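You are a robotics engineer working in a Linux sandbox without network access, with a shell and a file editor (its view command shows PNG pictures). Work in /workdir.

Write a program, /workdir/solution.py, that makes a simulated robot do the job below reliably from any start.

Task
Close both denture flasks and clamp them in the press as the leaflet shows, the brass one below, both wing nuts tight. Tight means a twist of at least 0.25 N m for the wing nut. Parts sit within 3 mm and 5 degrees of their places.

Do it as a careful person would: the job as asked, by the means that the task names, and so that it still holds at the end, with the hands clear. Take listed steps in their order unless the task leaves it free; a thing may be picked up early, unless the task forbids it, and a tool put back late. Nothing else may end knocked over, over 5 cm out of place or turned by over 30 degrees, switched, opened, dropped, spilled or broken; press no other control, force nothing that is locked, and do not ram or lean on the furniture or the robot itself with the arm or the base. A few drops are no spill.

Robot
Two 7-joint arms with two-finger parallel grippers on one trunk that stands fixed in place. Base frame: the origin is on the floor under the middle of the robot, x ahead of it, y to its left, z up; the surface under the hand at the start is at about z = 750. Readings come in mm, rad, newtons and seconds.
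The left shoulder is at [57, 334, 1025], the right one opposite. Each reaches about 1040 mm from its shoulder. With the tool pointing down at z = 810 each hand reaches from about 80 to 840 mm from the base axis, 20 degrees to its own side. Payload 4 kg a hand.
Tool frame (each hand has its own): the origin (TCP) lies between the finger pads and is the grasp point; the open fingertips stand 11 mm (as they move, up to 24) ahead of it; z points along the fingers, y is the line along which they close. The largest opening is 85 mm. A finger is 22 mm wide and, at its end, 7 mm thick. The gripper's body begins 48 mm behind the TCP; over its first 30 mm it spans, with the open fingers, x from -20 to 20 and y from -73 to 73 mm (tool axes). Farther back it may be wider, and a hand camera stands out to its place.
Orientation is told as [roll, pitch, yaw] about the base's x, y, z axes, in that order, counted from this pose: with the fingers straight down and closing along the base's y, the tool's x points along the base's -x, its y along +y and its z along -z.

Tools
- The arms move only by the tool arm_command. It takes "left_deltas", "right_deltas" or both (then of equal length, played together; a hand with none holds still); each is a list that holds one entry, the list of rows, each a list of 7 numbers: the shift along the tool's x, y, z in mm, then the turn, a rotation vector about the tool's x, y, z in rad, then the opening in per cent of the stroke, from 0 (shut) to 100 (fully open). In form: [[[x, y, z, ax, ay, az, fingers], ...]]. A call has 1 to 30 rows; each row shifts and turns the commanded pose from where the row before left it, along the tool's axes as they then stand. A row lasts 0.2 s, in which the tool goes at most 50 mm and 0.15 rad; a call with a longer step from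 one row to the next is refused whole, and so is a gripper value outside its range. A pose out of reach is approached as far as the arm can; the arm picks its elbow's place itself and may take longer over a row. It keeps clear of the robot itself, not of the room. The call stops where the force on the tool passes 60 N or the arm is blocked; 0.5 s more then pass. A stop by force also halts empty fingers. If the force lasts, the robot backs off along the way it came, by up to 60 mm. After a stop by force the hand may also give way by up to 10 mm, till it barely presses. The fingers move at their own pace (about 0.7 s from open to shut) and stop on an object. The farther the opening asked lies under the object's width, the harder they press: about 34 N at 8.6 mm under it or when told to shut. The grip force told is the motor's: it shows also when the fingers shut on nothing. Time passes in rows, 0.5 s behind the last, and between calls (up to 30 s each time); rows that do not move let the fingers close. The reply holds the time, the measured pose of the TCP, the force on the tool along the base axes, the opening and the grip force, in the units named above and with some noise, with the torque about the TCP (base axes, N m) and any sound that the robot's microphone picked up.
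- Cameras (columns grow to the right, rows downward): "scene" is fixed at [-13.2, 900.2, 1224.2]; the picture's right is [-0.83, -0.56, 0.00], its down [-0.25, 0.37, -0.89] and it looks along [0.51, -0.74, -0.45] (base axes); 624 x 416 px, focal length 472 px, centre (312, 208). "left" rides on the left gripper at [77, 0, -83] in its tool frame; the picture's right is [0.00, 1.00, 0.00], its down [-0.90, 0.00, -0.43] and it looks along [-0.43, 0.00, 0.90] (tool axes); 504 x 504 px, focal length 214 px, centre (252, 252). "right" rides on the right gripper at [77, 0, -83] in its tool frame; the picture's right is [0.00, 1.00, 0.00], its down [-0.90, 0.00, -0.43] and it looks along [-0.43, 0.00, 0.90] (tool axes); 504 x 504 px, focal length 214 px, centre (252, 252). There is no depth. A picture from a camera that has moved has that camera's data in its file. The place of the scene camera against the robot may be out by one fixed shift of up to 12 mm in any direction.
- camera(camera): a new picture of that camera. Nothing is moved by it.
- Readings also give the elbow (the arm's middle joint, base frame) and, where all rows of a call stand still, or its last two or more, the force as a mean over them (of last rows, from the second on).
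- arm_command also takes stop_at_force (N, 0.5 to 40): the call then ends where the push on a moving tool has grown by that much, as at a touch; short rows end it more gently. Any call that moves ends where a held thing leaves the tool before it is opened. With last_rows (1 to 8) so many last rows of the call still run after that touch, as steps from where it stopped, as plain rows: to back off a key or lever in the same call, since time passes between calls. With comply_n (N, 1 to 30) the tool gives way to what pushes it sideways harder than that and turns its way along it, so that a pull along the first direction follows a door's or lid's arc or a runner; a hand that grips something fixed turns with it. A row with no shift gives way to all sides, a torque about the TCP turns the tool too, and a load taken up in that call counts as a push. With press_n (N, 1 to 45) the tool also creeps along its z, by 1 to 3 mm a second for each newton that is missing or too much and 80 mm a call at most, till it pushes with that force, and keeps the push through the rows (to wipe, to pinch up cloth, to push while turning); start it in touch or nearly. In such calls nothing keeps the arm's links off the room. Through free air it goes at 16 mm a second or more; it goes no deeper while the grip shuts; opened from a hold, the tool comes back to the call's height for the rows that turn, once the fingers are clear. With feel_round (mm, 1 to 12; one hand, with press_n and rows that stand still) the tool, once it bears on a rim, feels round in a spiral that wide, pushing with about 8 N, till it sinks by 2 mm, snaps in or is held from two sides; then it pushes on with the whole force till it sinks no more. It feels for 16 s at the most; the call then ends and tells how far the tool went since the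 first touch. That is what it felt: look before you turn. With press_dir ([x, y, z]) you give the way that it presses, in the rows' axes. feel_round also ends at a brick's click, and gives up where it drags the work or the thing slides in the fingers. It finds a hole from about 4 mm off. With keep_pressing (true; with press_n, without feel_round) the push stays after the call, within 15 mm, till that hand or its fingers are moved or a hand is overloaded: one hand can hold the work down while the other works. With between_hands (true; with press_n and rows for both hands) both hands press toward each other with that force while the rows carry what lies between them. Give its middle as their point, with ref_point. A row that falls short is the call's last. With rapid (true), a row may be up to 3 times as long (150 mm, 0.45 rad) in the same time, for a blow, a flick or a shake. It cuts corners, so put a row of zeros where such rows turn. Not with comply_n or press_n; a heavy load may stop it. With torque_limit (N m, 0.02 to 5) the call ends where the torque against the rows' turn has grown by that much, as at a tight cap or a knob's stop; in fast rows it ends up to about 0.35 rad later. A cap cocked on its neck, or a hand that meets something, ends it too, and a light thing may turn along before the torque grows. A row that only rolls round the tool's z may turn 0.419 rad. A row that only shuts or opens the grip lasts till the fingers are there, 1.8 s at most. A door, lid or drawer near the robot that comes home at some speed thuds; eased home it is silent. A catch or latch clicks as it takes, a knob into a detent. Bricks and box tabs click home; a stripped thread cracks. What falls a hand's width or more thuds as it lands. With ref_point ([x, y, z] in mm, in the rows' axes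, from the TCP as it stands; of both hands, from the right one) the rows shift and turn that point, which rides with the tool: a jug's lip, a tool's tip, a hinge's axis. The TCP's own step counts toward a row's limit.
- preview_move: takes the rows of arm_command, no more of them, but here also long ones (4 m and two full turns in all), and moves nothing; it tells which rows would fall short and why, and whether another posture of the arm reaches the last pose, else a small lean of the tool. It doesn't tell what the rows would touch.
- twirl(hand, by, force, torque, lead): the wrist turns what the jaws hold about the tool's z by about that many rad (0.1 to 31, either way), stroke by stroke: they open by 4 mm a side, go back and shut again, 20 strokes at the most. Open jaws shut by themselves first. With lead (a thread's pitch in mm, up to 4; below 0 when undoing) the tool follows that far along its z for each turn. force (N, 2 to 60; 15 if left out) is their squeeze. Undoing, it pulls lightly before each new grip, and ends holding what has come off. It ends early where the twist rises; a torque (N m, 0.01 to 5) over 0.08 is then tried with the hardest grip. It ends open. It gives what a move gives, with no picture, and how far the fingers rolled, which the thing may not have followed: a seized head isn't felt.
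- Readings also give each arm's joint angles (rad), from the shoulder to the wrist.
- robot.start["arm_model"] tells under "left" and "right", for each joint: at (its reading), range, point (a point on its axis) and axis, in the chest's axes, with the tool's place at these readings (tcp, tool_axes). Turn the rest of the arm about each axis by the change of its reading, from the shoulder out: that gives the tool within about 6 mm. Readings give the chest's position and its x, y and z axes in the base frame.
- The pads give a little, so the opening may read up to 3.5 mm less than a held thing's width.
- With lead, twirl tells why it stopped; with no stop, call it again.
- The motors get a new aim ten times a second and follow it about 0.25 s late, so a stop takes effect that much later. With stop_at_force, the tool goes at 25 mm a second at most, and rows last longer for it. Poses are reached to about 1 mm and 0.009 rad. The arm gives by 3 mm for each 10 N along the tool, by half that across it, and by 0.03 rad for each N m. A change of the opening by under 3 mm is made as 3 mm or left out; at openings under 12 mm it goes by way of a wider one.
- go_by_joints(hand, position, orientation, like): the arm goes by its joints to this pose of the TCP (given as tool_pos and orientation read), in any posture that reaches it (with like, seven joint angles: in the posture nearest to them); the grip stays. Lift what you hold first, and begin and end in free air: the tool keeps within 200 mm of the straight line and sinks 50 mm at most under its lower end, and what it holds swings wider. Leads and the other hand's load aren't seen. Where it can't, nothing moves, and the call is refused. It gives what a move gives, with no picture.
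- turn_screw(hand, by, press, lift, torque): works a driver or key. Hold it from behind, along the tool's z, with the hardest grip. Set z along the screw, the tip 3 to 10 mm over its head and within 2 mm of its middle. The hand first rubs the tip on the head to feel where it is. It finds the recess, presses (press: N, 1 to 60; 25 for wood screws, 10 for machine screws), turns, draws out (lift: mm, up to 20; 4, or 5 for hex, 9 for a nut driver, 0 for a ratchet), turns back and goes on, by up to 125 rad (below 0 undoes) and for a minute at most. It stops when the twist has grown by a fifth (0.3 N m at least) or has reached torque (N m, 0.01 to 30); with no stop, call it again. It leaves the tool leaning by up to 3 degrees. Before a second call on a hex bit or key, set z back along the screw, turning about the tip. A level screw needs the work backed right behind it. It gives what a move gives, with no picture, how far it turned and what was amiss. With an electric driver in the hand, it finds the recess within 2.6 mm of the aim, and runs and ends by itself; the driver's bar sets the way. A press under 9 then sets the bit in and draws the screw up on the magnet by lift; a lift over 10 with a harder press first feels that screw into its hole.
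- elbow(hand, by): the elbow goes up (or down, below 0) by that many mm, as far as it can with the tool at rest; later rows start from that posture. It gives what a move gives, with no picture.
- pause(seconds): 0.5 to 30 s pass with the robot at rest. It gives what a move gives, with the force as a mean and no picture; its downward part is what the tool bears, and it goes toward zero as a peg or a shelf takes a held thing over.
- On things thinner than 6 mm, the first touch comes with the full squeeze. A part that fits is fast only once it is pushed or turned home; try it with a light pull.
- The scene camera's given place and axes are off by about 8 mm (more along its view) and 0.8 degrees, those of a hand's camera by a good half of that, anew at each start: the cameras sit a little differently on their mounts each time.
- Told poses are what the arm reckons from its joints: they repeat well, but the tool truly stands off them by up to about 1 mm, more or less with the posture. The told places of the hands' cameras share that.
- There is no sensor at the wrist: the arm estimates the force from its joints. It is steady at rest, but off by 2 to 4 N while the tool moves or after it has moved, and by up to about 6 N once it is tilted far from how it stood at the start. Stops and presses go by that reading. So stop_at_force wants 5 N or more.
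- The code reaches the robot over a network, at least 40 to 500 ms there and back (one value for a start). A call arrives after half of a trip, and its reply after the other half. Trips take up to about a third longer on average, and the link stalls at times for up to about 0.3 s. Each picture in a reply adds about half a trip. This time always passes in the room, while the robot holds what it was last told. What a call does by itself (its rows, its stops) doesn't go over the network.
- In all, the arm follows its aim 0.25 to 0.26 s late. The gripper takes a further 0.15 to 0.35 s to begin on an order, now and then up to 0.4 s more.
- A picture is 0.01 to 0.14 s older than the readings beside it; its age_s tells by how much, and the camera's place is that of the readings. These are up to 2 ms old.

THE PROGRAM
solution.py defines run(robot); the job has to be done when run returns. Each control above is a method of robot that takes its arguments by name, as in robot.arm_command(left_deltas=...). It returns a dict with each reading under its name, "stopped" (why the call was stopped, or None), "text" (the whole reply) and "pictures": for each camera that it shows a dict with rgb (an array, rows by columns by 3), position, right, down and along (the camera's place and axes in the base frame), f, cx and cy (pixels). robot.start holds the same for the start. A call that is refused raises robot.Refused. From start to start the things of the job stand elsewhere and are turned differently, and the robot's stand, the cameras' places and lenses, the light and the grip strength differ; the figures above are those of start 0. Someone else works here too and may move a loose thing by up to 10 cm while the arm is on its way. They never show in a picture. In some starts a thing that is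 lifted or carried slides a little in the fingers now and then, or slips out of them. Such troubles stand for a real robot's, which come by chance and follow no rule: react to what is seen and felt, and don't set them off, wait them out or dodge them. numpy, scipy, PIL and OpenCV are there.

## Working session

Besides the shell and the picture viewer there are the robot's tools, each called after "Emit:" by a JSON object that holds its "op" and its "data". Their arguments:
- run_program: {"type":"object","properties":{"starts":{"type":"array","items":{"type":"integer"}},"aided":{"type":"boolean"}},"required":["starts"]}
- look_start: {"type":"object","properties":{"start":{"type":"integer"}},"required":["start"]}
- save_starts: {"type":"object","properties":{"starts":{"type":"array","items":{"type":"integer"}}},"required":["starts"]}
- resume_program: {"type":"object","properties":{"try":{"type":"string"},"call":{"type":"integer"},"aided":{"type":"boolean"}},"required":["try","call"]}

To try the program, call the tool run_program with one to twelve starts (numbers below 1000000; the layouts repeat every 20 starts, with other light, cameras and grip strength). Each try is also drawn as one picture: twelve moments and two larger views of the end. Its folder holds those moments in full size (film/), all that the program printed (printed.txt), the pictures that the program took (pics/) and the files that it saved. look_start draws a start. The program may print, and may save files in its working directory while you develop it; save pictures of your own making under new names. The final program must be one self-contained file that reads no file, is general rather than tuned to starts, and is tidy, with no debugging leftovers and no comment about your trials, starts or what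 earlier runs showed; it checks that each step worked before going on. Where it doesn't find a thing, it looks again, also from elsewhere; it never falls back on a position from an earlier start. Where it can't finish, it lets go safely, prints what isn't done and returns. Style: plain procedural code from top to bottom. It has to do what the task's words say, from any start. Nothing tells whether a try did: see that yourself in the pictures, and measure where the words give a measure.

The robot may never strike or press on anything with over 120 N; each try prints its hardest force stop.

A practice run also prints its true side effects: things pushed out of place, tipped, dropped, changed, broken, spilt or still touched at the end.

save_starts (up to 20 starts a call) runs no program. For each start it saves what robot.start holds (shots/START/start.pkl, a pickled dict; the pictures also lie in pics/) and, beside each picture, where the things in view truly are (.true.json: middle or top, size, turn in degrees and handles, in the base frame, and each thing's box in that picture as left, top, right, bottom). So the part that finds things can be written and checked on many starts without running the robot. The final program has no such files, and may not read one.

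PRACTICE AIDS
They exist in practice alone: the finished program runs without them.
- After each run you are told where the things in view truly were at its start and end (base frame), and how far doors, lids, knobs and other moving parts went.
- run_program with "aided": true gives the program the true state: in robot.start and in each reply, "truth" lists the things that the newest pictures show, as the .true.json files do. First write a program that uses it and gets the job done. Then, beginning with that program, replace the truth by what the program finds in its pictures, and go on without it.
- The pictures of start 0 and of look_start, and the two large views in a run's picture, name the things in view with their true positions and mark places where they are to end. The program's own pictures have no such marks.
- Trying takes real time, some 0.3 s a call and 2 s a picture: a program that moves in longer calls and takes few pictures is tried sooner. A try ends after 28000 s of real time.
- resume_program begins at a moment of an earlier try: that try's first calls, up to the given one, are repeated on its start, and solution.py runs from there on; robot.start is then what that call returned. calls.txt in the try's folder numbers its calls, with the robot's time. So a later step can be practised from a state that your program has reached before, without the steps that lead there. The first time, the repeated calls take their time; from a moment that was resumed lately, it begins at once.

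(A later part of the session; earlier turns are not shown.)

```bash
cd /workdir; cat src/1_geometry.py src/2_vision.py
```

```text
"""Close both denture flasks and clamp them in the press.

The leaflet's order: brass bottom, ring and lid, alloy bottom, ring and lid, the bar, two springs,
two wing nuts. Things are found by fitting their outlines to the hand cameras' pictures.
Lengths are in mm, angles in rad. A frame is a 4 x 4 matrix in the base frame.
"""
import contextlib
import functools
import itertools
import math

import cv2
import numpy as np
from numpy.linalg import inv, norm
from scipy.linalg import block_diag
from scipy.spatial.transform import Rotation

PI = math.pi
HALVES = (0, PI)
TABLE = 750.0
POSTS, POST_HEIGHT, BASE_HEIGHT = (-66.0, 66.0), 186.0, 16.0
HEIGHT = {"bottom": 24.0, "ring": 28.0, "lid": 10.0, "bar": 12.0, "spring": 22.0, "nut": 26.0}
FLASK, SMALL = ("bottom", "ring", "lid"), ("spring", "nut")


# ---------------------------------------------------------------- frames

def shift(x=0.0, y=0.0, z=0.0):
    frame = np.eye(4)
    frame[:3, 3] = x, y, z
    return frame


def turn(x=0.0, y=0.0, z=0.0):
    frame = np.eye(4)
    frame[:3, :3] = cv2.Rodrigues(np.array([x, y, z], float))[0]
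    return frame


def about(point, motion):
    """The motion, made about this point instead of the origin."""
    return shift(*point) @ motion @ shift(*-np.asarray(point, float))


def apply(frame, points):
    return np.asarray(points, float) @ frame[:3, :3].T + frame[:3, 3]


def rotation_vector(frame):
    return Rotation.from_matrix(frame[:3, :3]).as_rotvec()


def yaw_of(frame):
    return math.atan2(frame[1, 0], frame[0, 0])


def tilt_of(frame):
    return math.acos(np.clip(frame[2, 2], -1, 1))


def wrap(angle, period=2 * PI):
    return (angle + period / 2) % period - period / 2


def unit(angle):
    return np.stack([np.cos(angle), np.sin(angle)], -1)


# ---------------------------------------------------------------- shapes
# A shape is a set of convex prisms. It has their faces (to tell what is hidden or would be
# touched), points along their edges (to match with pictures) and its upright cylinders.

FACES = 26
SIDEWAYS = turn(x=PI / 2)
EDGEWAYS = SIDEWAYS @ turn(y=PI / 2)


def prism(corners, low, high, frame=np.eye(4), sharp=True, edges=True):
    return dict(corners=np.array(corners, float), low=low, high=high, frame=frame,
                sharp=sharp, edges=edges, solid=True)


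def block(x0, x1, y0, y1, low, high):
    return prism([(x0, y0), (x1, y0), (x1, y1), (x0, y1)], low, high)


def plate(half_x, half_y, radius, high):
    corners = [np.sign(unit(quarter + PI / 4)) * (half_x - radius, half_y - radius) + radius * unit(quarter + a)
               for quarter in np.arange(4) * PI / 2 for a in np.linspace(0, PI / 2, 6)]
    return prism(corners, 0, high, sharp=False)


def cylinder(radius, low, high, x=0.0, y=0.0):
    part = prism((x, y) + radius * unit(np.arange(24) * PI / 12), low, high, sharp=False)
    return dict(part, circle=(x, y, radius))


def rim(radius, z, x=0.0, y=0.0):
    """A circle that shows as an edge but bounds no prism: the mouth of a bore."""
    return dict(cylinder(radius, z, z, x, y), solid=False)


def along_line(start, end, spacing):
    count = max(1, round(norm(end - start) / spacing))
    points = start + np.outer((np.arange(count) + 0.5) / count, end - start)
    return points, np.tile((end - start) / norm(end - start), (count, 1))


def prism_faces(part):
    corners = part["corners"]
    sides = np.roll(corners, -1, 0) - corners
    out = np.c_[sides[:, 1], -sides[:, 0]] / norm(sides, axis=1)[:, None]
    out *= np.sign(((corners - corners.mean(0)) * out).sum(1))[:, None]
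    faces = np.r_[np.c_[out, np.zeros(len(out)), -(out * corners).sum(1)],
                  [[0, 0, -1, part["low"]], [0, 0, 1, -part["high"]]]]
    return (faces @ inv(part["frame"]))[np.arange(FACES) % len(faces)]


def prism_edges(part, spacing):
    """Points on the prism's edges, the edges' directions, and points just outside its sides."""
    if "circle" in part:
        x, y, radius = part["circle"]
        angles = np.linspace(0, 2 * PI, max(12, round(2 * PI * radius / spacing)), endpoint=False)
        flat, heading = (x, y) + radius * unit(angles), unit(angles + PI / 2)
    else:
        lines = [along_line(a, b, spacing) for a, b in zip(part["corners"], np.roll(part["corners"], -1, 0))]
        flat, heading = (np.concatenate(column) for column in zip(*lines))
    levels = sorted({part["low"], part["high"]})
    points = [np.c_[flat, np.full(len(flat), z)] for z in levels]
    headings = [np.c_[heading, np.zeros(len(flat))] for _ in levels]
    for corner in part["corners"] if part["sharp"] else []:
        point, direction = along_line(np.r_[corner, part["low"]], np.r_[corner, part["high"]], spacing)
        points.append(point)
        headings.append(direction)
    points, headings = np.concatenate(points), np.concatenate(headings)
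    away = points - np.r_[part["corners"].mean(0), 0]
    away[:, 2] = 0
    away -= headings * (away * headings).sum(1)[:, None]
    outside = points + 0.8 * away / norm(away, axis=1)[:, None]
    outside[:, 2] = np.clip(outside[:, 2], part["low"] + 0.3, part["high"] - 0.3)
    return apply(part["frame"], points), headings @ part["frame"][:3, :3].T, apply(part["frame"], outside)


def distance_to(faces, points):
    """How far each point lies outside the prisms; below 0 inside."""
    return (faces[..., :3] @ points.T + faces[..., 3:]).max(1).min(0)


def make_shape(parts, spacing, probes=((0, 0, 0),)):
    faces = np.array([prism_faces(part) for part in parts if part["solid"]])
    points, headings = [], []
    for part in parts:
        if part["edges"]:
            point, heading, outside = prism_edges(part, spacing)
            free = (distance_to(faces, outside) > 0) | (part["low"] == part["high"])
            points.append(point[free])
            headings.append(heading[free])
    points = np.concatenate(points)
    middle = (points.min(0) + points.max(0)) / 2
    rounds = [(*part["circle"], part["low"], part["high"])
              for part in parts if "circle" in part and part["high"] - part["low"] > 12]
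    tips = [(*corner, part["high"]) for part in parts if not part["edges"] for corner in part["corners"]]
    return dict(faces=faces, points=points, headings=np.concatenate(headings), rounds=rounds, spacing=spacing,
                hull=np.array([*points, *tips]), middle=middle, radius=norm(points - middle, axis=1).max(),
                probes=np.array(probes, float))


def pins(foot):
    return [dict(cylinder(2.5, foot, foot + 6, 0, y), edges=False) for y in (-53, 53)]


def flask_shape(kind):
    high = HEIGHT[kind]
    parts = [block(-9, 9, side * 42, side * 62, 0, high) for side in (-1, 1)] + pins(high)
    if kind == "ring":
        parts += [dict(cylinder(44, 0, high), solid=False), rim(40, high), rim(40, 0)]
        parts += [prism([44 * unit(a), 44 * unit(a + PI / 8), 40.5 * unit(a + PI / 8), 40.5 * unit(a)], 0, high,
                        edges=False) for a in np.arange(16) * PI / 8]
    else:
        parts.append(cylinder(43.5, 0, high))
    if kind == "bottom":
        parts.append(rim(38.7, high))
        parts.append(prism([(-27, 23), (-22, -10), (-10, -25), (10, -25), (22, -10), (27, 23)], high, 39, edges=False))
    probes = [(x, y, high) for x in (-5, 5) for y in (-58, -47, 47, 58)]
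    probes += [(*(41.5 * unit(a)), high) for a in np.arange(16) * PI / 8]
    return make_shape(parts, 2.5, probes)


def hand_tip(gap):
    """How far the fingertips stand ahead of the TCP at this opening."""
    return math.sqrt(57.15 ** 2 - (gap / 2 - 5.7) ** 2) - 32.73


@functools.lru_cache(None)
def hand_shape(gap):
    inner, tip = gap / 2, hand_tip(gap)
    knuckle_y, knuckle_z = np.interp(gap, (20, 85), (66, 73)), np.interp(gap, (20, 85), (-68, -88))
    parts = [block(-20, 20, -40, 40, -100, -48), cylinder(39, -140, -80), cylinder(45, -330, -140),
             block(-56, -30, -16, 16, -124, -80), block(36, 82, -46, 46, -182, -138),
             prism([(36, -128), (36, -116), (68, -102), (72, -114)], -10, 10, SIDEWAYS),
             prism([(64, -91), (88, -80), (99, -103), (75, -115)], -16, 16, SIDEWAYS), cylinder(62, -370, -255)]
    for side in (-1, 1):
        linkage = [(inner, tip - 39), (inner + 13, tip - 39), (inner + 33, tip - 46), (knuckle_y, knuckle_z),
                   (knuckle_y - 5, knuckle_z - 9), (7, -85), (7, -72)]
        parts += [block(-11, 11, side * inner, side * (inner + 7), tip - 38, tip),
                  block(-8, 8, side * inner, side * (inner + 13), tip - 44, tip - 6),
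                  prism(np.array(linkage) * (side, 1), -19, 19, EDGEWAYS)]
    return make_shape(parts, 5)


@functools.lru_cache(None)
def hand_cloud(gap):
    """Points all over the hand's surface."""
    shape = hand_shape(gap)
    across = np.mgrid[-60:101:6, -78:79:6].reshape(2, -1).T
    layers = [np.c_[across, np.full(len(across), z)] for z in np.arange(-366, 25, 6.0)]
    return np.concatenate([shape["points"]] + [layer[abs(distance_to(shape["faces"], layer) + 3) < 3] for layer in layers])


WING = np.array([(8, 3), (10.5, 3.3), (23.5, 10.5), (24.2, 22), (22, 25), (16, 25.4), (8, 14.5)])
GUM = np.array([(x, y, 28) for x in range(-12, 13, 3) for y in np.arange(-30, -11, 1.5)])    # round the front teeth
PAGE = shift(y=3, z=4) @ turn(x=1.11)
SHAPES = {
    "bottom": flask_shape("bottom"),
    "ring": flask_shape("ring"),
    "lid": flask_shape("lid"),
    "bar": make_shape([block(-80, 80, -20, 20, 0, 12)] + [rim(6.2, 12, x) for x in POSTS], 2.5,
                      [(x, y, 12) for x in np.linspace(-75, 75, 7) for y in (-14, 14)]),
    "spring": make_shape([cylinder(10.2, 0, 22), rim(5.8, 22), rim(5.8, 0)], 1.5,
                         [(*(7 * unit(a)), z) for a in np.arange(4) * PI / 2 for z in (6, 16)]),
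    "nut": make_shape([cylinder(10.5, 0, 14), rim(5, 14), rim(5, 0)]
                      + [prism(WING * (side, 1), -2.5, 2.5, SIDEWAYS, sharp=False) for side in (-1, 1)], 1.5,
                      [(x, 0, 18) for x in (-20, -15, 15, 20)] + [(0, y, 14) for y in (-8, 8)]),
    "press": make_shape([dict(plate(82, 64, 23, BASE_HEIGHT), low=2)] + pins(BASE_HEIGHT)
                        + [dict(cylinder(4.75, BASE_HEIGHT, POST_HEIGHT - 0.7, x), edges=False) for x in POSTS]
                        + [rim(4.15, POST_HEIGHT, x) for x in POSTS], 3,
                        [(x, y, BASE_HEIGHT) for x in (-72, -55, 55, 72) for y in (-50, -25, 25, 50)]),
    "pins": make_shape([cylinder(2.9, 0, 0, 0, y) for y in (-53, 53)], 0.8),
    "holes": make_shape([cylinder(5.1, 0, 0, 0, y) for y in (-53, 53)], 0.8),
    "board": make_shape([plate(140, 160, 14, 8)], 8),
    "peg": make_shape([cylinder(4.5, 8, 20)], 3),
    "ridge": make_shape([block(-25, 25, -4, 4, 8, 16)], 3),
    "leaflet": make_shape([prism([(-210, 0), (210, 0), (210, 292), (-210, 292)], -1, 0, PAGE, sharp=False)], 8),
}


def lowest_point(kind, frame):
    return apply(frame, SHAPES[kind]["hull"])[:, 2].min()


def middle_of(kind, frame):
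    return apply(frame, SHAPES[kind]["middle"])


def flipped(kind, frame):
    """The frame of a flask part with the same outline, but the other way up."""
    return frame @ about((0, 0, HEIGHT[kind] / 2), turn(y=PI))


def is_upside_down(kind, frame):
    return kind in FLASK and bool(frame[2, 2] < 0)


def face_up(kind, frame):
    return flipped(kind, frame) if is_upside_down(kind, frame) else frame


# ---------------------------------------------------------------- pictures

MOUNT = {"left": np.eye(4), "right": np.eye(4)}    # each camera's true frame within its given frame
TABLE_TINT = {"left": 0, "right": 0}                # the table's colour in each camera
CAMERA_PRISM = 6                                    # the camera's own housing in hand_shape


def make_view(hand, picture, tool, gap):
    """A picture with its camera, its tint (red, yellow, brightness), gradients and edges by direction."""
    given = np.eye(4)
    given[:3] = np.array([picture[key] for key in ("right", "down", "along", "position")], float).T
    rgb = np.asarray(picture["rgb"], np.float32)
    red, green, blue = cv2.split(np.log(cv2.GaussianBlur(rgb, (0, 0), 0.8) + 6))
    smooth = cv2.GaussianBlur(np.sqrt(rgb + 4), (0, 0), 0.7)
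    gx, gy = cv2.Sobel(smooth, -1, 1, 0, scale=1 / 8), cv2.Sobel(smooth, -1, 0, 1, scale=1 / 8)
    energy = (gx ** 2 + gy ** 2).sum(2)
    noise = 2.5 * math.sqrt(np.median(energy[:len(energy) // 2])) + 0.04
    edges = []
    for nx, ny in unit(np.arange(8) * PI / 8).tolist():
        across = ((gx * nx + gy * ny) ** 2).sum(2)
        clarity = (4 * across - 3 * energy).clip(0) / (across + 2 * noise ** 2)
        edges.append((255 * cv2.GaussianBlur(clarity, (0, 0), 1.3)).astype(np.uint8))
    return dict(hand=hand, given=given, tool=tool, gap=gap, f=picture["f"], size=np.array(rgb.shape[1::-1]),
                centre=np.array([picture["cx"], picture["cy"]]) - 0.5, gx=gx, gy=gy, noise=noise,
                tint=np.dstack([red - green, green - blue, green]), edges=np.array(edges),
                fingers=np.delete(hand_shape(gap)["faces"], CAMERA_PRISM, 0) @ inv(tool))


def camera_of(view):
    return view["given"] @ MOUNT[view["hand"]]


def project(view, points):
    """These points' pixels and depths."""
    local = apply(inv(camera_of(view)), points)
    depth = np.maximum(local[..., 2:], 1)
    return view["centre"] + view["f"] * local[..., :2] / depth, depth


def edge_normals(view, pixels, headings):
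    """The normals in the picture of edges that run along these directions."""
    direction = headings @ camera_of(view)[:3, :3]
    run = direction[:, :2] - (pixels - view["centre"]) / view["f"] * direction[:, 2:]
    return run[:, ::-1] * (1, -1) / (norm(run, axis=1, keepdims=True) + 1e-6)


def direction_of(normals, count):
    return np.round(np.arctan2(normals[:, 1], normals[:, 0]) * count / PI).astype(int) % count


def in_picture(view, pixels):
    return (pixels > 4).all(-1) & (pixels < view["size"] - 5).all(-1)


def sample(image, pixels):
    """The image at these pixels (a table of them), 0 outside it."""
    return cv2.remap(image, pixels.astype(np.float32), None, cv2.INTER_LINEAR)


def hidden(faces, points, eye, margin):
    """Which points lie behind these prisms, grown by the margin, as seen from the eye."""
    start = faces[..., :3] @ points.T + faces[..., 3:] - margin
    change = faces[..., :3] @ (eye - points).T
    crossing = -start / np.where(np.abs(change) < 1e-9, 1e-9, change)
    enter = np.where(change <= -1e-9, crossing, 0).max(1).clip(0)
    leave = np.where(change > -1e-9, crossing, 1).min(1).clip(None, 1)
    return (enter < leave).any(0)


def visible_edges(view, shape, frame, others):
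    """The shape's edge points and directions (in its own frame) that this view shows."""
    eye = camera_of(view)[:3, 3]
    own_eye = apply(inv(frame), eye)
    points, headings = [shape["points"]], [shape["headings"]]
    for x, y, radius, low, high in shape["rounds"]:
        dx, dy = own_eye[:2] - (x, y)
        if math.hypot(dx, dy) > 1.5 * radius:
< truncated lines 345-366 >
...ixels, normals, width):
    """For each point: how far along its normal the picture has an edge, and how clearly (0 to 1)."""
    steps = np.arange(-math.ceil(2 * width + 2), math.ceil(2 * width + 2) + 0.1, 0.5)
    line = pixels[:, None] + steps[:, None] * normals[:, None]
    gx, gy = sample(view["gx"], line), sample(view["gy"], line)
    nx, ny = normals[:, 0, None, None], normals[:, 1, None, None]
    across, sideways = ((gx * nx + gy * ny) ** 2).sum(2), ((gx * ny - gy * nx) ** 2).sum(2)
    size = np.sqrt(across)
    before, here, after = size[:, :-2], size[:, 1:-1], size[:, 2:]
    place = steps[1:-1] + 0.25 * (after - before) / np.maximum(2 * here - before - after, 1e-6)
    clarity = (across - 3 * sideways).clip(0)[:, 1:-1] / (across[:, 1:-1] + view["noise"] ** 2)
    clarity *= (here >= before) & (here > after)
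    nearness = np.exp(-0.5 * (place.clip(-99, 99) / width) ** 2)
    weight = clarity * nearness * np.sqrt(here)
    return (weight * place).sum(1) / (weight.sum(1) + 1e-9), (clarity * nearness).max(1)


def freedom(*spreads, axes=np.eye(4)):
    """How far a fit may move a frame, along and then about these axes, as a stiffness."""
    rotation = np.kron(np.eye(2), axes[:3, :3])
    return rotation @ np.diag(1 / np.square(spreads)) @ rotation.T


LOOSE = freedom(20, 20, 5, 0.2, 0.2, 0.3)
LEVEL = freedom(20, 20, 0.02, 1e-4, 1e-4, 0.3)
FIXED = freedom(0.02, 0.02, 0.02, 1e-4, 1e-4, 1e-4)


def fit(kind, frame, views, others, prior, widths=(6, 4, 2, 1.2), calibrate=False):
    """Move the frame till the shape's edges lie on those in the views; with calibrate, the camera too.

    Returns the frame and a score: the share of its visible edges that the views bear out.
    """
    shape, count = SHAPES[kind], 12 if calibrate else 6
    stiffness = block_diag(prior, freedom(5, 5, 5, 0.01, 0.01, 0.01))[:count, :count]
    moved = np.zeros(count)
    for stage, width in enumerate(widths):
        if stage % 2 == 0:
            edges = [visible_edges(view, shape, frame, others) for view in views]
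        for _ in range(4):
            matrix, vector = stiffness.copy(), -stiffness @ moved
            clear, total = np.zeros(4), np.full(4, 2.5)
            middle = apply(frame, shape["middle"])
            for view, (points, headings) in zip(views, edges):
                if len(points) == 0:
                    continue
                camera, world = camera_of(view), apply(frame, points)
                pixels, depth = project(view, world)
                normals = edge_normals(view, pixels, headings @ frame[:3, :3].T)
                offsets, clarity = edge_offsets(view, pixels, normals, width)
                slope = np.c_[view["f"] * normals, -(normals * (pixels - view["centre"])).sum(1)] / depth
                rows = np.c_[slope @ camera[:3, :3].T, np.cross(world - middle, slope @ camera[:3, :3].T),
                             -slope, -np.cross(apply(inv(camera), world), slope)][:, :count]
                weighted = rows.T * clarity / width ** 2
                matrix += weighted @ rows
                vector += weighted @ offsets
                direction = direction_of(normals, 4)
                clear, total = clear + np.bincount(direction, clarity, 4), total + np.bincount(direction, minlength=4)
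            step = np.linalg.solve(matrix, vector)
            moved += step
            frame = shift(*step[:3]) @ about(middle, turn(*step[3:6])) @ frame
            if calibrate:
                MOUNT[views[0]["hand"]] = MOUNT[views[0]["hand"]] @ shift(*step[6:9]) @ turn(*step[9:])
    if kind == "nut":           # one long edge must not pass for it
        return frame, np.sqrt(clear / total).mean() ** 2
    return frame, clear.sum() / total.sum()


def scan(kind, frames, offsets, views, others):
    """For each frame, the offset at which the shape's edges meet the most edges: scores and frames."""
    results = []
    for frame in frames:
        total, count = np.zeros(len(offsets)), np.full(len(offsets), 10.0)
        for view in views:
            points, headings = visible_edges(view, SHAPES[kind], frame, others)
            world, headings = apply(frame, points[::2]), headings[::2] @ frame[:3, :3].T
            normals = edge_normals(view, project(view, world)[0], headings)
            direction = direction_of(normals, 8)
            pixels = project(view, world + offsets[:, None])[0]
            inside = in_picture(view, pixels)
            column, row = np.moveaxis(np.round(pixels * inside[..., None]).astype(int), -1, 0)
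            total += (view["edges"][direction, row, column] * inside).sum(1)
            count += inside.sum(1)
        best = np.argmax(total / count)
        results.append((total[best] / count[best], shift(*offsets[best]) @ frame))
    return sorted(results, key=lambda result: -result[0])


def match(kind, frames, offsets, views, others, prior, tries=4):
    """Scan, then fit the most promising frames. Returns the best as fit does."""
    widths = (3, 2, 1.5, 1.2) if kind in SMALL else (6, 4, 2, 1.2)
    fits = [fit(kind, frame, views, others, prior, widths)
            for _, frame in scan(kind, frames, offsets, views, others)[:tries]]
    return max(fits, key=lambda result: result[1])


def offset_grid(reach, step, heights=(0,)):
    line = np.arange(-reach, reach + 0.1, step)
    return np.array([(x, y, z) for x in line for y in line for z in heights], float)


def nearest_views(views, point, count):
    """The views that show this point best: near, and clear of the picture's border and the fingers."""
    def badness(view):
        (column, row), depth = project(view, np.asarray(point, float))
        margin = min(column, view["size"][0] - column, row, 0.62 * view["size"][1] - row) * depth[0] / view["f"]
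        return norm(camera_of(view)[:3, 3] - point) + 4 * max(0, 70 - margin)
    ranked = sorted(views, key=badness)[:count]
    return [view for view in ranked if badness(view) < badness(ranked[0]) + 250]


def has_colour(tint, colour):
    red, yellow = tint[..., 0], tint[..., 1]
    return {"brass": yellow > 0.17, "pink": (red > 0.2) & (yellow < 0.08), "blue": red + yellow < -0.45,
            "grey": (red + yellow > -0.45) & (yellow < 0.1) & (red < 0.1), "table": abs(red + yellow) < 0.07}[colour]


def colour_share(views, points, colour):
    tints = np.concatenate([sample(view["tint"], project(view, points[None])[0])[0] - TABLE_TINT[view["hand"]]
                            for view in views])
    return has_colour(tints, colour).mean()


# ---------------------------------------------------------------- finding things

CELL = 2.0
GRID = np.dstack(np.meshgrid(np.arange(100, 1000, CELL), np.arange(-760, 760, CELL), indexing="ij"))


def from_above(view, height, others=()):
    """The view's tint laid out on the grid at this height, and how much each cell of it counts."""
    free = np.ones(view["size"][::-1], np.float32)
    clouds = [apply(thing["frame"], SHAPES[thing["kind"]]["points"]) for thing in others if thing["kind"] != "board"]
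    for cloud in clouds + [apply(view["tool"], hand_shape(view["gap"])["points"])]:
        pixels, depth = project(view, cloud)
        if (depth > 20).any():
            cv2.fillConvexPoly(free, cv2.convexHull(pixels[depth[:, 0] > 20].astype(np.int32)), 0)
    free = cv2.erode(free, np.ones((9, 9)), borderValue=0)
    points, eye = np.dstack([GRID, np.full(GRID.shape[:2], height)]), camera_of(view)[:3, 3]
    pixels, depth = project(view, points)
    weight = sample(free, pixels) * (depth[..., 0] > 30) * ((eye[2] - height) / norm(points - eye, axis=2)) ** 12
    pixels = pixels.clip(0, view["size"] - 1)
    return sample(view["tint"], pixels) - TABLE_TINT[view["hand"]], weight


def learn_table_tint(hand, views):
    """The table is the commonest of the warm colours."""
    middle = (abs(GRID[..., 0] - 530) < 180) & (abs(GRID[..., 1] - 80) < 520)
    TABLE_TINT[hand] = 0
    tints = np.concatenate([tint[middle & (weight > 0.05)]
                            for tint, weight in (from_above(view, TABLE) for view in views)])
    ranked = tints[np.argsort(tints[:, 0] + tints[:, 1])]
    TABLE_TINT[hand] = np.median(ranked[int(0.72 * len(ranked)):int(0.9 * len(ranked))], 0)


def table_extent(views):
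    """The lowest and highest x and y at which the views show the table."""
    total, weights = 0, 1e-4
    for view in views:
        tint, weight = from_above(view, TABLE)
        total, weights = total + weight * has_colour(tint, "table"), weights + weight
    cells = GRID[cv2.morphologyEx(np.uint8(total / weights > 0.5), cv2.MORPH_OPEN, np.ones((15, 15))) > 0]
    return np.percentile(cells, (0.2, 99.8), 0)


def evidence(kind, tint, seen):
    """How much each cell looks like the middle of such a thing."""
    if kind in ("press", "bar", "spring"):
        size = {"press": 45, "bar": 22, "spring": 7}[kind] / CELL
        mask = np.float32(has_colour(tint, "brass" if kind == "spring" else "blue") & seen)
        return cv2.GaussianBlur(mask, (0, 0), size) - cv2.GaussianBlur(mask, (0, 0), 2.5 * size)
    gx, gy = (cv2.Sobel(tint * np.float32([2, 2, 1]), -1, dx, 1 - dx, scale=1 / 8) for dx in (0, 1))
    xx, xy, yy = (gx * gx).sum(2) * seen, (gx * gy).sum(2) * seen, (gy * gy).sum(2) * seen
    scale = xx + yy + (0.08 if kind == "nut" else 0.04) ** 2
    straight, slanted, energy = (xx - yy) / scale, 2 * xy / scale, (xx + yy) / scale
    if kind == "nut":
        straight, slanted, energy = (cv2.GaussianBlur(a, (0, 0), 10 / CELL) for a in (straight, slanted, energy))
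        return energy - np.hypot(straight, slanted)
    x, y = np.mgrid[-54:55:CELL, -54:55:CELL]
    band, angle = np.exp(-0.5 * ((np.hypot(x, y) - 43) / 3) ** 2), 2 * np.arctan2(y, x)
    return sum(cv2.filter2D(a, -1, band * wave(angle) / band.sum()) for a, wave in ((straight, np.cos), (slanted, np.sin)))


def likely_spots(kind, views, others, region, count):
    """The places within the region, best first, where the views show something like this kind."""
    total, weights = 0, 0.002
    for view in views:
        tint, weight = from_above(view, TABLE + (25 if kind in FLASK else 15), others)
        total, weights = total + weight * evidence(kind, tint, (weight > 0) & region), weights + weight
    likeness, spots = total / weights * region, []
    least = max(0.12, 0.45 * likeness.max())
    for _ in range(count):
        best = np.unravel_index(np.argmax(likeness), likeness.shape)
        if likeness[best] > least:
            spots.append(GRID[best])
        likeness[norm(GRID - GRID[best], axis=2) < (30 if kind in SMALL else 60)] = 0
    return spots


def resting_frames(kind):
    """The ways such a thing can lie on the table, about the origin."""
    if kind in ("press", "board", "leaflet"):
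        return [turn(z=a - PI / 2) for a in (np.arange(-0.9, 0.91, 0.15) if kind == "press" else np.arange(-0.4, 0.41, 0.05))]
    yaws = [turn(z=a) for a in np.arange(24) * PI / 12]
    if kind == "spring":
        frames = [np.eye(4)] + [yaw @ SIDEWAYS for yaw in yaws[:12]]
    elif kind == "nut":
        frames = yaws[:12] + [yaw @ turn(x=tip) for yaw in yaws for tip in (PI / 2, 2.16)]
    else:
        frames = [turn(z=a) for a in np.arange(18) * PI / 18]
    return [shift(*-middle_of(kind, frame)[:2], -lowest_point(kind, frame)) @ frame for frame in frames]


def shows_holes(kind, frame, views, others):
    """Whether a flask part's ears show their holes instead of their pins."""
    top, prior = frame @ shift(z=HEIGHT[kind]), freedom(0.3, 0.3, 0.3, 0.001, 0.001, 0.005)
    holes, pins = (fit(marks, top, views, others, prior, (1.2,))[1] for marks in ("holes", "pins"))
    return holes > pins + (0.03 if kind == "bottom" else 0.15)


def locate(kind, spot, views, others, again=True):
    """The best frame for such a thing near this spot, and its score."""
    views = nearest_views(views, (*spot, TABLE + 15), 4 if kind in ("press", "board", "leaflet") else 3)
    frames = [shift(*spot, TABLE) @ frame for frame in resting_frames(kind)]
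    if kind in ("press", "board", "leaflet"):
        offsets = offset_grid(28, 4) if kind == "press" else offset_grid(114, 6)
        return match(kind, frames, offsets, views, others, LEVEL)
    if kind in SMALL:
        frame, score = match(kind, frames, offset_grid(14, 2, (0, 8)), views, others, freedom(6, 6, 0.1, 0.1, 0.1, 0.2), 8)
        middle = middle_of(kind, frame)[:2]
        if again and norm(middle - spot) > 10:
            return max((frame, score), locate(kind, middle, views, others, False), key=lambda result: result[1])
        return frame, score
    heights = (0, 6, 12, 20) if kind == "bottom" else (0, 6, 12)
    offsets = offset_grid(32, 4, heights) if kind == "bar" else offset_grid(12, 3, heights)
    frame, score = match(kind, frames, offsets, views, others, LOOSE)
    if kind in FLASK and shows_holes(kind, frame, views, others):
        return fit(kind, flipped(kind, frame), views, others, LOOSE)
    if kind == "bottom":
        frame = max(frame, frame @ turn(z=PI), key=lambda way: colour_share(views, apply(way, GUM), "pink"))
    return frame, score


def agrees_with_denture(kind, frame, views):
    """Whether the views show a denture's pink gum if this is an upright flask bottom, and else none."""
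    top = apply(face_up(kind, frame), offset_grid(28, 2, (HEIGHT[kind],)))
    gum = colour_share(nearest_views(views, frame[:3, 3], 2), top, "pink") > 0.02
    return gum == (kind == "bottom" and not is_upside_down(kind, frame))


def colour_of(kind, frame, views):
    """The colour of such a thing at this frame; None if the views show no colour that it can have."""
    views, probes = nearest_views(views, frame[:3, 3], 2), apply(face_up(kind, frame), SHAPES[kind]["probes"])
    if kind in FLASK and colour_share(views, probes, "brass") > 0.25:
        return "brass"
    colour = {"press": "blue", "bar": "blue", "spring": "brass"}.get(kind, "grey")
    return colour if colour_share(views, probes, colour) > 0.5 else None


def doubt(seen):
    """The flask parts have one outline: a kind that would have to float or be sunk to fit it is less likely."""
    return abs(lowest_point(seen["kind"], seen["frame"]) - TABLE - 4) / 100 - seen["score"]


def recognise(kinds, spots, views, others):
    """What lies at these spots, if it is of one of these kinds: sightings, the surest first."""
    sightings = []
    for spot in spots:
        fits = [(kind, *locate(kind, spot, views, others)) for kind in kinds]
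        fits = [dict(kind=kind, colour=colour_of(kind, frame, views), frame=frame, score=score)
                for kind, frame, score in fits if kind not in FLASK or agrees_with_denture(kind, frame, views)]
        sightings += sorted((seen for seen in fits if seen["colour"]), key=doubt)[:1]
    return sorted(sightings, key=lambda seen: -seen["score"])


def detect(kinds, views, others, region):
    return recognise(kinds, likely_spots(kinds[0], views, others, region, 8 if kinds == FLASK else 5), views, others)
```

```bash
cd /workdir; cat src/3_motion.py src/4_looking.py
```

```text
# ---------------------------------------------------------------- moving
# A pose is x, y, z, the tool's yaw (which counts whole turns, as the wrist does) and its lean about x and y.

class Trouble(Exception):
    """A step did not go as planned."""


class NotFound(Exception):
    """Something that the job needs is nowhere to be seen."""


class OutOfReach(Trouble):
    """The arm's joints could not follow a move."""


DOWN = np.diag([-1.0, 1.0, -1.0, 1.0])
SHOULDER = {"left": np.array([58.0, 334.0, 1025.0]), "right": np.array([58.0, -334.0, 1025.0])}
MIDDLE_YAW = {"left": 2.7, "right": -3.55}
REST = {"left": np.array([430, 400, 1030, 2.8, 0, 0.0]), "right": np.array([420, -310, 1030, -3.4, 0, 0.0])}
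REST_JOINTS = {"left": [-0.89, 0.49, -1.26, 1.64, 0.47, 1.37, 0], "right": [0.97, 0.5, 1.2, 1.6, -0.45, 1.37, 0]}
WRIST = (0, 0, -309.5)
SHORTEST, LONGEST = 258, 726    # from the shoulder to the wrist
OPEN = 85
GIVE = 0.3                      # of the arm along the tool, in mm for each newton

STATE = {}      # the robot, its last reply, the table's extent, the press and the held thing
AIM = {}        # each hand's commanded pose
OPENING = {}    # each hand's commanded opening
THINGS = []     # everything on the table whose place is known


def frame_of(pose):
    return shift(*pose[:3]) @ turn(*pose[4:]) @ turn(z=pose[3]) @ DOWN


def middle_yaw(hand, frame):
    """The yaw at which the wrist's last joint stands near the middle of its range."""
    x, y, _ = apply(frame, WRIST) - SHOULDER[hand]
    return MIDDLE_YAW[hand] + math.atan2(y, x)


def pose_of(hand, frame, near=None):
    near = middle_yaw(hand, frame) if near is None else near
    upright = frame @ DOWN
    lean = tilt_of(upright) * unit(math.atan2(upright[1, 2], upright[0, 2]) + PI / 2)
    yaw = yaw_of(turn(*-lean) @ upright)
    return np.array([*frame[:3, 3], near + wrap(yaw - near), *lean])


def twist_of(hand, pose):
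    return pose[3] - middle_yaw(hand, frame_of(pose))


def raised(pose, height):
    return pose + (0, 0, height, 0, 0, 0)


def strain(hand, pose):
    """How awkward this pose is for the arm: 0 if easy, infinite if out of its reach."""
    length, twist = norm(apply(frame_of(pose), WRIST) - SHOULDER[hand]), abs(twist_of(hand, pose))
    crossing = pose[1] < REST["right"][1] + 170 if hand == "left" else pose[1] > REST["left"][1] - 170
    elbow_at_wall = hand == "right" and pose[4] > 0.65
    if not SHORTEST < length < LONGEST or twist > 2.7 or crossing or elbow_at_wall:
        return math.inf
    return max(0, length - 680, 310 - length) / 25 + max(0, twist - 1.8) * 1.5


def tool(hand):
    frame = shift(*STATE["reply"][hand + "_tool_pos"])
    frame[:3, :3] = Rotation.from_euler("xyz", STATE["reply"][hand + "_orientation"]).as_matrix()
    return frame @ DOWN


def finger_gap(hand):
    return STATE["reply"][hand + "_finger_gap"]


def call(control, **arguments):
    robot = STATE["robot"]
    try:
        reply = getattr(robot, control)(**arguments)
    except robot.Refused as refusal:
        raise Trouble(f"{control} was refused: {refusal}")
    if "left_tool_pos" in reply:
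        STATE["reply"] = reply
    return reply


def look(hand):
    picture = call("camera", camera=hand)["pictures"][hand]
    return make_view(hand, picture, tool(hand), min(round(finger_gap(hand)), OPEN))


def rows_to(hand, poses):
    frames = [frame_of(pose) for pose in [AIM[hand], *poses]]
    steps = [inv(before) @ after for before, after in zip(frames, frames[1:])]
    return {hand + "_deltas": [[[*step[:3, 3].tolist(), *rotation_vector(step).tolist(), 100 * OPENING[hand] / OPEN]
                                for step in steps]]}


def lose(hand):
    """Note that the held thing has fallen: it is to be sought under the hand, or on its seat if that is nearer."""
    thing, STATE["held"] = STATE["held"], None
    if thing:
        last = middle_of(thing["kind"], tool(hand) @ thing["held"])
        spots = shift(*last[:2], TABLE), STATE["press"]["frame"] @ thing["place"]
        thing["frame"], *thing["guesses"] = sorted(spots, key=lambda spot: norm(spot[:2, 3] - last[:2]) - 25 * (spot[2, 3] > TABLE))
    raise Trouble("it has slipped out of the fingers")


def command(hand, poses, **options):
    """One call, a row to each pose. Tells whether it ended at the touch or twist that the options ask for."""
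    reply = call("arm_command", **rows_to(hand, poses), **options)
    stop = reply["stopped"] or next((key for key in reply if "out of reach" in key), None)
    line = np.concatenate([np.linspace(a, b, 20) for a, b in zip([AIM[hand], *poses], poses)])
    errors = line - pose_of(hand, tool(hand), line[:, 3].mean())
    errors[:, 3] = wrap(errors[:, 3])
    nearest = np.argmin(norm(errors * (1, 1, 1, 100, 100, 100), axis=1))
    measured = line[nearest] - errors[nearest]
    AIM[hand] = np.array(poses[-1]) if not stop else line[nearest] if "row's line" in stop else measured
    if "press_n" in options:
        AIM[hand] = np.r_[measured[:3], AIM[hand][3:]]
    if stop and "out of reach" in stop:
        raise OutOfReach(stop)
    if stop and "left the tool" in stop:
        lose(hand)
    if stop and not options:
        raise Trouble(stop.split(";")[0])
    return bool(stop)


def move(hand, *poses, speed=45, turning=0.14, **options):
    """Go along the lines through these poses, easing in and out. Speeds are for a row."""
    corners = np.array([AIM[hand], *poses])
    change = np.diff(corners, axis=0)
    rows = np.maximum(norm(change[:, :3], axis=1) / speed, (abs(change[:, 3]) + norm(change[:, 4:], axis=1)) / turning)
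    along = np.r_[0, np.cumsum(rows + 1e-6)]
    stretches = np.linspace(0, along[-1], math.ceil(along[-1] / 26) + 1)
    for begin, end in zip(stretches, stretches[1:]):
        count = math.ceil(end - begin) + (3 if end - begin > 1 else 0)
        pace = np.minimum(np.minimum(np.arange(count), np.arange(count)[::-1]) + 1, 4)
        marks = begin + (end - begin) * np.cumsum(pace) / pace.sum()
        if command(hand, list(np.array([np.interp(marks, along, column) for column in corners.T]).T), **options):
            return True
    return False


def touch(hand, *poses, force=8):
    """Move slowly, and tell whether something stopped the hand on the way."""
    return move(hand, *poses, speed=4.5, stop_at_force=force)


def set_fingers(hand, opening):
    if OPENING[hand] != opening:
        OPENING[hand] = opening
        command(hand, [AIM[hand]])


def go_to_rest_by_joints(hand):
    pose = REST[hand]
    reply = call("go_by_joints", hand=hand, position=pose[:3].tolist(), orientation=[0, 0, float(pose[3])],
                 like=REST_JOINTS[hand])
    AIM[hand] = pose_of(hand, tool(hand)) if reply["stopped"] else pose.copy()
    if reply["stopped"]:
        raise Trouble(reply["stopped"].split(";")[0])


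def out_of_posture(hand):
    """Whether the wrist has flipped over or the elbow has wandered, as they do after many moves."""
    joints = STATE["reply"][hand + "_joint angles"]
    return joints[5] < 0 or joints[1] < 0 or abs(joints[2] - REST_JOINTS[hand][2]) > 0.9


# ---------------------------------------------------------------- keeping clear

def others_than(thing):
    return [other for other in THINGS if other is not thing and other["frame"] is not None]


def height_map(things):
    """The top of these things over each cell of the grid. A wall stands at the table's right edge."""
    heights = np.where(GRID[..., 1] < STATE["table"][0, 1], 2000, TABLE).astype(np.float32)
    for thing in things:
        shape = SHAPES[thing["kind"]]
        near = norm(GRID - apply(thing["frame"], shape["middle"])[:2], axis=2) < shape["radius"] + 4
        faces = shape["faces"] @ inv(thing["frame"])
        upward = np.where(abs(faces[..., 2:3]) < 1e-6, 1e-6, faces[..., 2:3])
        level = -(faces[..., :2] @ GRID[near].T + faces[..., 3:]) / upward
        top, bottom = np.where(upward > 0, level, np.inf).min(1), np.where(upward < 0, level, -np.inf).max(1)
        heights[near] = np.maximum(heights[near], np.where(top >= bottom, top, 0).max(0))
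    return heights


def widened(heights, margin):
    size = 2 * round(margin / CELL) + 1
    return cv2.dilate(heights, cv2.getStructuringElement(cv2.MORPH_ELLIPSE, (size, size)))


def headroom(heights, frame, cloud):
    """How far the cloud, set at this frame, could sink before it touches."""
    points = apply(frame, cloud)
    cells = np.round((points[:, :2] - GRID[0, 0]) / CELL).astype(int).clip(0, np.array(heights.shape) - 1)
    return (points[:, 2] - heights[cells[:, 0], cells[:, 1]]).min()


def wall_room(pose, cloud):
    return apply(frame_of(pose), cloud)[:, 1].min() - STATE["table"][0, 1]


def sweep(hand, start, goal):
    """Poses from start to goal, swung round the shoulder so that the arm neither folds nor stretches more."""
    ends = np.array([start, goal])
    x, y = (ends[:, :2] - SHOULDER[hand][:2]).T
    count = 2 + int(max(norm(goal[:2] - start[:2]) / 14, norm(goal[3:] - start[3:]) / 0.1))
    poses = np.linspace(start, goal, count)
    radius, bearing = np.linspace(*np.hypot(x, y), count), np.linspace(*np.arctan2(y, x), count)
    poses[:, :2] = SHOULDER[hand][:2] + radius[:, None] * unit(bearing)
    return poses


def route(hand, corners, heights, cloud, room):
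    """Poses that take the cloud through the corners, as low as leaves this room; None if out of reach."""
    poses = np.concatenate([sweep(hand, a, b) for a, b in zip(corners, corners[1:])])
    lowest = []
    for pose in poses:
        pose[1] += max(0, 24 - wall_room(pose, cloud))
        frame = frame_of(pose)
        x, y, z = apply(frame, WRIST) - SHOULDER[hand]
        unfolded = math.sqrt(max((SHORTEST + 4) ** 2 - x ** 2 - y ** 2, 0)) - z if math.hypot(x, y) < SHORTEST + 4 else -999
        lowest.append(pose[2] + max(room - headroom(heights, frame, cloud), unfolded))
    lowest = np.array([max(lowest[max(index - 1, 0):index + 2]) for index in range(len(poses))])
    lowest[[0, -1]] = np.maximum(lowest[[0, -1]], poses[[0, -1], 2])
    lowest = np.minimum(np.maximum.accumulate(lowest), np.maximum.accumulate(lowest[::-1])[::-1])
    index = np.arange(len(poses))
    poses[:, 2] = (lowest - 16 * abs(index[:, None] - index)).max(1)
    in_reach = [strain(hand, pose) < math.inf for pose in poses]      # it may begin out of reach, but not leave it
    return [*poses, corners[-1]] if in_reach[-1] and in_reach == sorted(in_reach) else None


def best_route(hand, start, goal, heights, cloud, room):
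    """The lowest of the ways to the goal: direct, or round the front of the press."""
    ways, press = [[start, goal]], STATE["press"]["frame"]
    for far, near, order in ((start, goal, 1), (goal, start, -1)):
        if press is not None and norm(near[:2] - press[:2, 3]) < 130:
            aside = np.clip((far - near)[:3] @ press[:3, 0], -130, 130)
            for detour in ([(0, -140)], [(aside, -140), (0, -140)], [(aside, -170), (0, -170)]):
                ways.append([far, *[near + np.r_[press[:3, :2] @ corner, 0, 0, 0] for corner in detour], near][::order])
    routes = [poses for poses in (route(hand, way, heights, cloud, room) for way in ways) if poses]
    return min(routes, key=lambda poses: np.mean(poses, 0)[2] + np.max(poses, 0)[2] + len(poses), default=None)


def go_clear(hand, goal, load):
    """Go to the goal clear of all known things. A load is the held thing's cloud in the tool's frame."""
    cloud = hand_cloud(min(round(finger_gap(hand)), OPEN))
    cloud = cloud if load is None else np.r_[cloud, load]
    heights = np.maximum(height_map(others_than(STATE["held"])), TABLE + 45)    # loose things may have been moved
    for margin, room in ((20, 25), (12, 10), (6, 5))[0 if load is None else 1:]:
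        poses = best_route(hand, AIM[hand], goal, widened(heights, margin), cloud, room)
        if poses:
            move(hand, *poses, speed=45 if load is None else 28, turning=0.14 if load is None else 0.11)
            AIM[hand] += 0.35 * (pose_of(hand, tool(hand), goal[3]) - AIM[hand])
            return
    raise Trouble("there is no clear way")


def rest(hand, load=None):
    """Bring the arm to its rest: in a clear line as far as it can, and the remainder by its joints."""
    with contextlib.suppress(OutOfReach):
        go_clear(hand, REST[hand], load)
    go_to_rest_by_joints(hand)


def travel(hand, goal, load=None):
    """Go to the goal, by way of the rest if the arm's posture calls for it."""
    light = load is None or STATE["held"]["kind"] in SMALL
    if not (light and out_of_posture(hand)):
        with contextlib.suppress(OutOfReach):
            return go_clear(hand, goal, load)
    rest(hand, load)
    go_clear(hand, goal, load)


def make_room_for(hand):
    other = "left" if hand == "right" else "right"
    if norm(AIM[other][:3] - REST[other][:3]) > 20:
        rest(other)


# ---------------------------------------------------------------- looking about

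SURVEY = {"left": ((520, PI / 2), (330, PI / 2), (150, PI / 2), (330, 3 * PI / 2)),
          "right": ((-330, -PI / 2), (-140, -PI / 2), (-200, -3 * PI / 2))}
SURE = {"bottom": 0.5, "ring": 0.55, "lid": 0.55, "bar": 0.5, "spring": 0.36, "nut": 0.36, "press": 0.4}


def on_table():
    return ((GRID > STATE["table"][0] + 6) & (GRID < STATE["table"][1] - 6)).all(2)


def look_from(hand, poses):
    make_room_for(hand)
    views = []
    for pose in poses:
        travel(hand, pose)
        set_fingers(hand, OPEN)
        views.append(look(hand))
    return views


def survey(x):
    """Views of the whole table, from this far ahead."""
    return [view for hand, stations in SURVEY.items()
            for view in look_from(hand, [np.array([x, y, 1010, yaw, 0, 0]) for y, yaw in stations])]


def vantage(hand, point, height, twist, heights):
    """A clear pose from which the camera shows this point, with the wrist turned so far from its middle."""
    yaw = middle_yaw(hand, shift(*point) @ DOWN) + twist
    options = []
    for aside in offset_grid(140, 20):
        pose = np.array([*(point[:2] + 35 * unit(yaw) + aside[:2]), height, yaw, 0, 0])
        pose[2] += max(0, 26 - headroom(heights, frame_of(pose), hand_cloud(OPEN)))
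        options.append((norm(aside) + 0.7 * pose[2] + 25 * strain(hand, pose), pose))
    return min(options, key=lambda option: option[0])[1]


def look_around(hand, point, height, twists):
    heights = widened(height_map(others_than(None)), 20)
    poses = [vantage(hand, point, height, twist, heights) for twist in twists]
    if abs(poses[0][3] - AIM[hand][3]) > abs(poses[-1][3] - AIM[hand][3]):
        poses.reverse()
    return look_from(hand, poses)


def shift_press(frame):
    """Note this frame for the press, with all that sits in it. Returns the change."""
    press = STATE["press"]
    change = frame @ inv(press["frame"])
    for thing in THINGS:
        if thing is press or thing.get("done"):
            thing["frame"] = change @ thing["frame"]
    return change


def find_press():
    """Find the table and the press, and learn from the press how the cameras sit. Returns the views."""
    press = STATE["press"]
    for x in (470, 380, 540):
        views = survey(x)
        for hand in MOUNT:
            learn_table_tint(hand, [view for view in views if view["hand"] == hand])
        STATE["table"] = table_extent(views)
        for seen in detect(("press",), views, [], on_table())[:1]:
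            press["frame"], scores = seen["frame"], []
            for hand in ("right", "left"):
                views += look_around(hand, press["frame"][:3, 3], 990, (-1.7, 0, 1.7))
                press["frame"], _ = fit("press", press["frame"], [view for view in views if view["hand"] == hand],
                                        [], LEVEL, (8, 5, 3, 2, 1.2, 1), calibrate=True)
                scores += [fit("press", press["frame"], [view], [], FIXED, (1.2,))[1] for view in views[-3:]]
            if min(scores) > SURE["press"]:
                return views
            MOUNT.update(left=np.eye(4), right=np.eye(4))
    raise NotFound("the press was not found")


def find_furniture(views):
    """The leaflet stands behind the press, and a board with pegs or ridges lies on each side of it."""
    centre = STATE["press"]["frame"][:2, 3]
    for kind, aside, fittings in (("leaflet", (165, 0), []),
                                  ("board", (-60, 285), [("peg", 40, -33.5), ("peg", 100, -33.5)]),
                                  ("board", (-60, -285), [("ridge", 70, -39.5), ("ridge", 70, -109)])):
        frame, _ = locate(kind, centre + aside, views, others_than(None))
        THINGS.append(dict(kind=kind, frame=frame))
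        THINGS.extend(dict(kind=fitting, frame=frame @ shift(x, y)) for fitting, x, y in fittings)


def frames_of(thing, sightings, sureness):
    return [seen["frame"] for seen in sightings if (seen["kind"], seen["colour"]) == (thing["kind"], thing["colour"])
            and seen["score"] > sureness * SURE[thing["kind"]]]


def take_stock(views):
    """Find all parts that are not yet in the press, the large ones first."""
    loose = [thing for thing in THINGS if "place" in thing and not thing["done"]]
    for thing in loose:
        thing["frame"] = None
    for kinds in (("bar",), FLASK, ("spring",), ("nut",)):
        wanted = [thing for thing in loose if thing["kind"] in kinds]
        sightings = detect(kinds, views, others_than(None), on_table()) if wanted else []
        for thing in wanted:
            thing["guesses"] = frames_of(thing, sightings, 0.7)
            next_guess(thing)


def next_guess(thing):
    """Take the next place at which the thing may be and no other thing is."""
    taken = [middle_of(other["kind"], other["frame"]) for other in others_than(thing) if other.get("done") is False]
    free = [frame for frame in thing["guesses"]
            if all(norm(middle_of(thing["kind"], frame) - middle) > 18 for middle in taken)]
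    thing["frame"], thing["guesses"] = free[0] if free else None, free[1:]


def ground_under(point):
    """The height of the table, a board or the press's base at this place."""
    grounds = [thing for thing in THINGS if thing["kind"] in ("board", "press")]
    return point[2] - headroom(height_map(grounds), np.eye(4), [point])


def settle(thing, views):
    """Fit the thing's frame to the views; set it level if it stands flat on the ground or its seat."""
    kind, others = thing["kind"], others_than(thing)
    frame, score = fit(kind, thing["frame"], views, others, LOOSE, (2, 1.5, 1.2))
    lowest = lowest_point(kind, frame)
    support = seat_of(thing)[2, 3] if is_near_seat(thing) else ground_under(middle_of(kind, frame))
    if kind in SMALL and tilt_of(frame) > 0.7 and -8 < lowest - support < 4:
        frame, score = fit(kind, shift(z=support - lowest) @ frame, views, others, freedom(5, 5, 0.02, 0.01, 0.01, 0.2), (2, 1.2))
    elif tilt_of(frame) < 0.2 and abs(frame[2, 3] - support) < 4:
        level = fit(kind, shift(*frame[:2, 3], support) @ turn(z=yaw_of(frame)), views, others, LEVEL, (2, 1.2))
        if tilt_of(frame) < 0.04 or level[1] > score - (0.02 if kind in FLASK else 0.08):
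            frame, score = level
    thing["frame"] = frame
    return score


def seat_of(thing):
    return STATE["press"]["frame"] @ thing["place"]


def is_near_seat(thing):
    return norm(thing["frame"][:3, 3] - seat_of(thing)[:3, 3]) < 60


def see_in_press(thing, views):
    """Whether the views show the thing on or just over its seat."""
    kind, seat = thing["kind"], seat_of(thing)
    frames = [seat @ turn(z=yaw) for yaw in {"nut": np.arange(12) * PI / 12, "spring": (0,)}.get(kind, (-0.2, 0, 0.2))]
    frame, score = match(kind, frames + [thing["frame"]], offset_grid(12, 3, (0, 4, 8)), views, others_than(thing), LOOSE)
    seen = score > SURE[kind] and frame[2, 3] > seat[2, 3] - 2.5 and colour_of(kind, frame, views) == thing["colour"]
    thing["frame"] = frame if seen else thing["frame"]
    return seen


def inspect(thing):
    """Look closely where the thing is thought to be, and round about. Returns views of it, or None."""
    kind, others = thing["kind"], others_than(thing)
    kinds = FLASK if kind in FLASK else (kind,)
    for _ in range(3):
        middle = middle_of(kind, thing["frame"])
        hand = min(SHOULDER, key=lambda side: norm(middle - SHOULDER[side]) - 100 * (side == "left"))
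        views = look_around(hand, middle, max(middle[2] + 75, TABLE + 95), (-0.7, 0.7))
        if is_near_seat(thing) and see_in_press(thing, views):
            return views
        around = on_table() & (norm(GRID - middle[:2], axis=2) < 170)
        frames = (frames_of(thing, recognise(kinds, [middle[:2]], views, others), 1)
                  or frames_of(thing, detect(kinds, views, others, around), 0.8))
        if not frames:
            return None
        thing["frame"] = frames[0]
        if norm(middle_of(kind, frames[0]) - middle) < 25:
            return views if settle(thing, views) > SURE[kind] and lowest_point(kind, thing["frame"]) > TABLE - 4 else None
    return None


def fallen_frames(kind):
    """Groups of frames, from the press's: a small thing lies about its base, a large one leans on the stack's front."""
    if kind in SMALL:
        return [[shift(*spot) @ frame for frame in resting_frames(kind)] for spot in offset_grid(84, 28) if norm(spot) > 45]
    twists = [turn(z=angle) for angle in np.arange(-2, 3) * 0.15]
    groups = [[a @ turn(x=tilt) @ b for a in twists for b in twists] for tilt in np.arange(0.3, 1.6, 0.12)]
    return [[shift(0, -60 - middle_of(kind, frame)[1], -lowest_point(kind, frame)) @ frame for frame in group]
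            for group in groups]


def overlaps(kind, frame, others):
    """Whether such a thing at this frame would lie partly inside another."""
    points = apply(frame, SHAPES[kind]["hull"])
    return any((distance_to(SHAPES[other["kind"]]["faces"] @ inv(other["frame"]), points) < -3).mean() > 0.03
               for other in others)


def inspect_press(thing):
    """Look whether the thing has fallen at the press. Returns views of it, or None."""
    kind, others, press = thing["kind"], others_than(thing), STATE["press"]["frame"]
    views = look_around("left", apply(press, (0, -60, 0)), 990, (-2.2, -1.1, 0, 1.1))
    offsets = offset_grid(*(14, 2) if kind in SMALL else (30, 3), (0, BASE_HEIGHT))
    fits = [match(kind, [press @ frame for frame in group], offsets, views, others, LOOSE) for group in fallen_frames(kind)]
    for frame, score in sorted(fits, key=lambda result: -result[1]):
        if score > 0.8 * SURE[kind] and colour_of(kind, frame, views) == thing["colour"] and not overlaps(kind, frame, others):
            thing["frame"] = frame
            settle(thing, views)
            return views
    return None


def look_again(x):
    """Survey the table anew: things may have been moved, the press too."""
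    views, press = survey(x), STATE["press"]
    stack = [thing for thing in THINGS if thing.get("done")]
    frame, score = fit("press", press["frame"], views, stack, LEVEL)
    if score < SURE["press"]:
        frames = [press["frame"] @ turn(z=yaw) for yaw in np.arange(-0.9, 0.91, 0.1)]
        frame, score = match("press", frames, offset_grid(120, 4), nearest_views(views, frame[:3, 3], 4), [], LEVEL)
    if score > 0.7 * SURE["press"]:
        shift_press(frame)
    take_stock(views)
    STATE["stale"] = False


def find(thing):
    """Close views of the thing, after looking over the whole table again if need be."""
    for x in (None, 470, 380, 540):
        if x:
            look_again(x)
        thing["guesses"].append(seat_of(thing))
        while thing["frame"] is not None or thing["guesses"]:
            views = thing["frame"] is not None and inspect(thing)
            if views:
                return views
            next_guess(thing)
        views = thing["troubles"] and inspect_press(thing)
        if views:
            return views
    raise NotFound(f"the {thing['name']} was not found")
```

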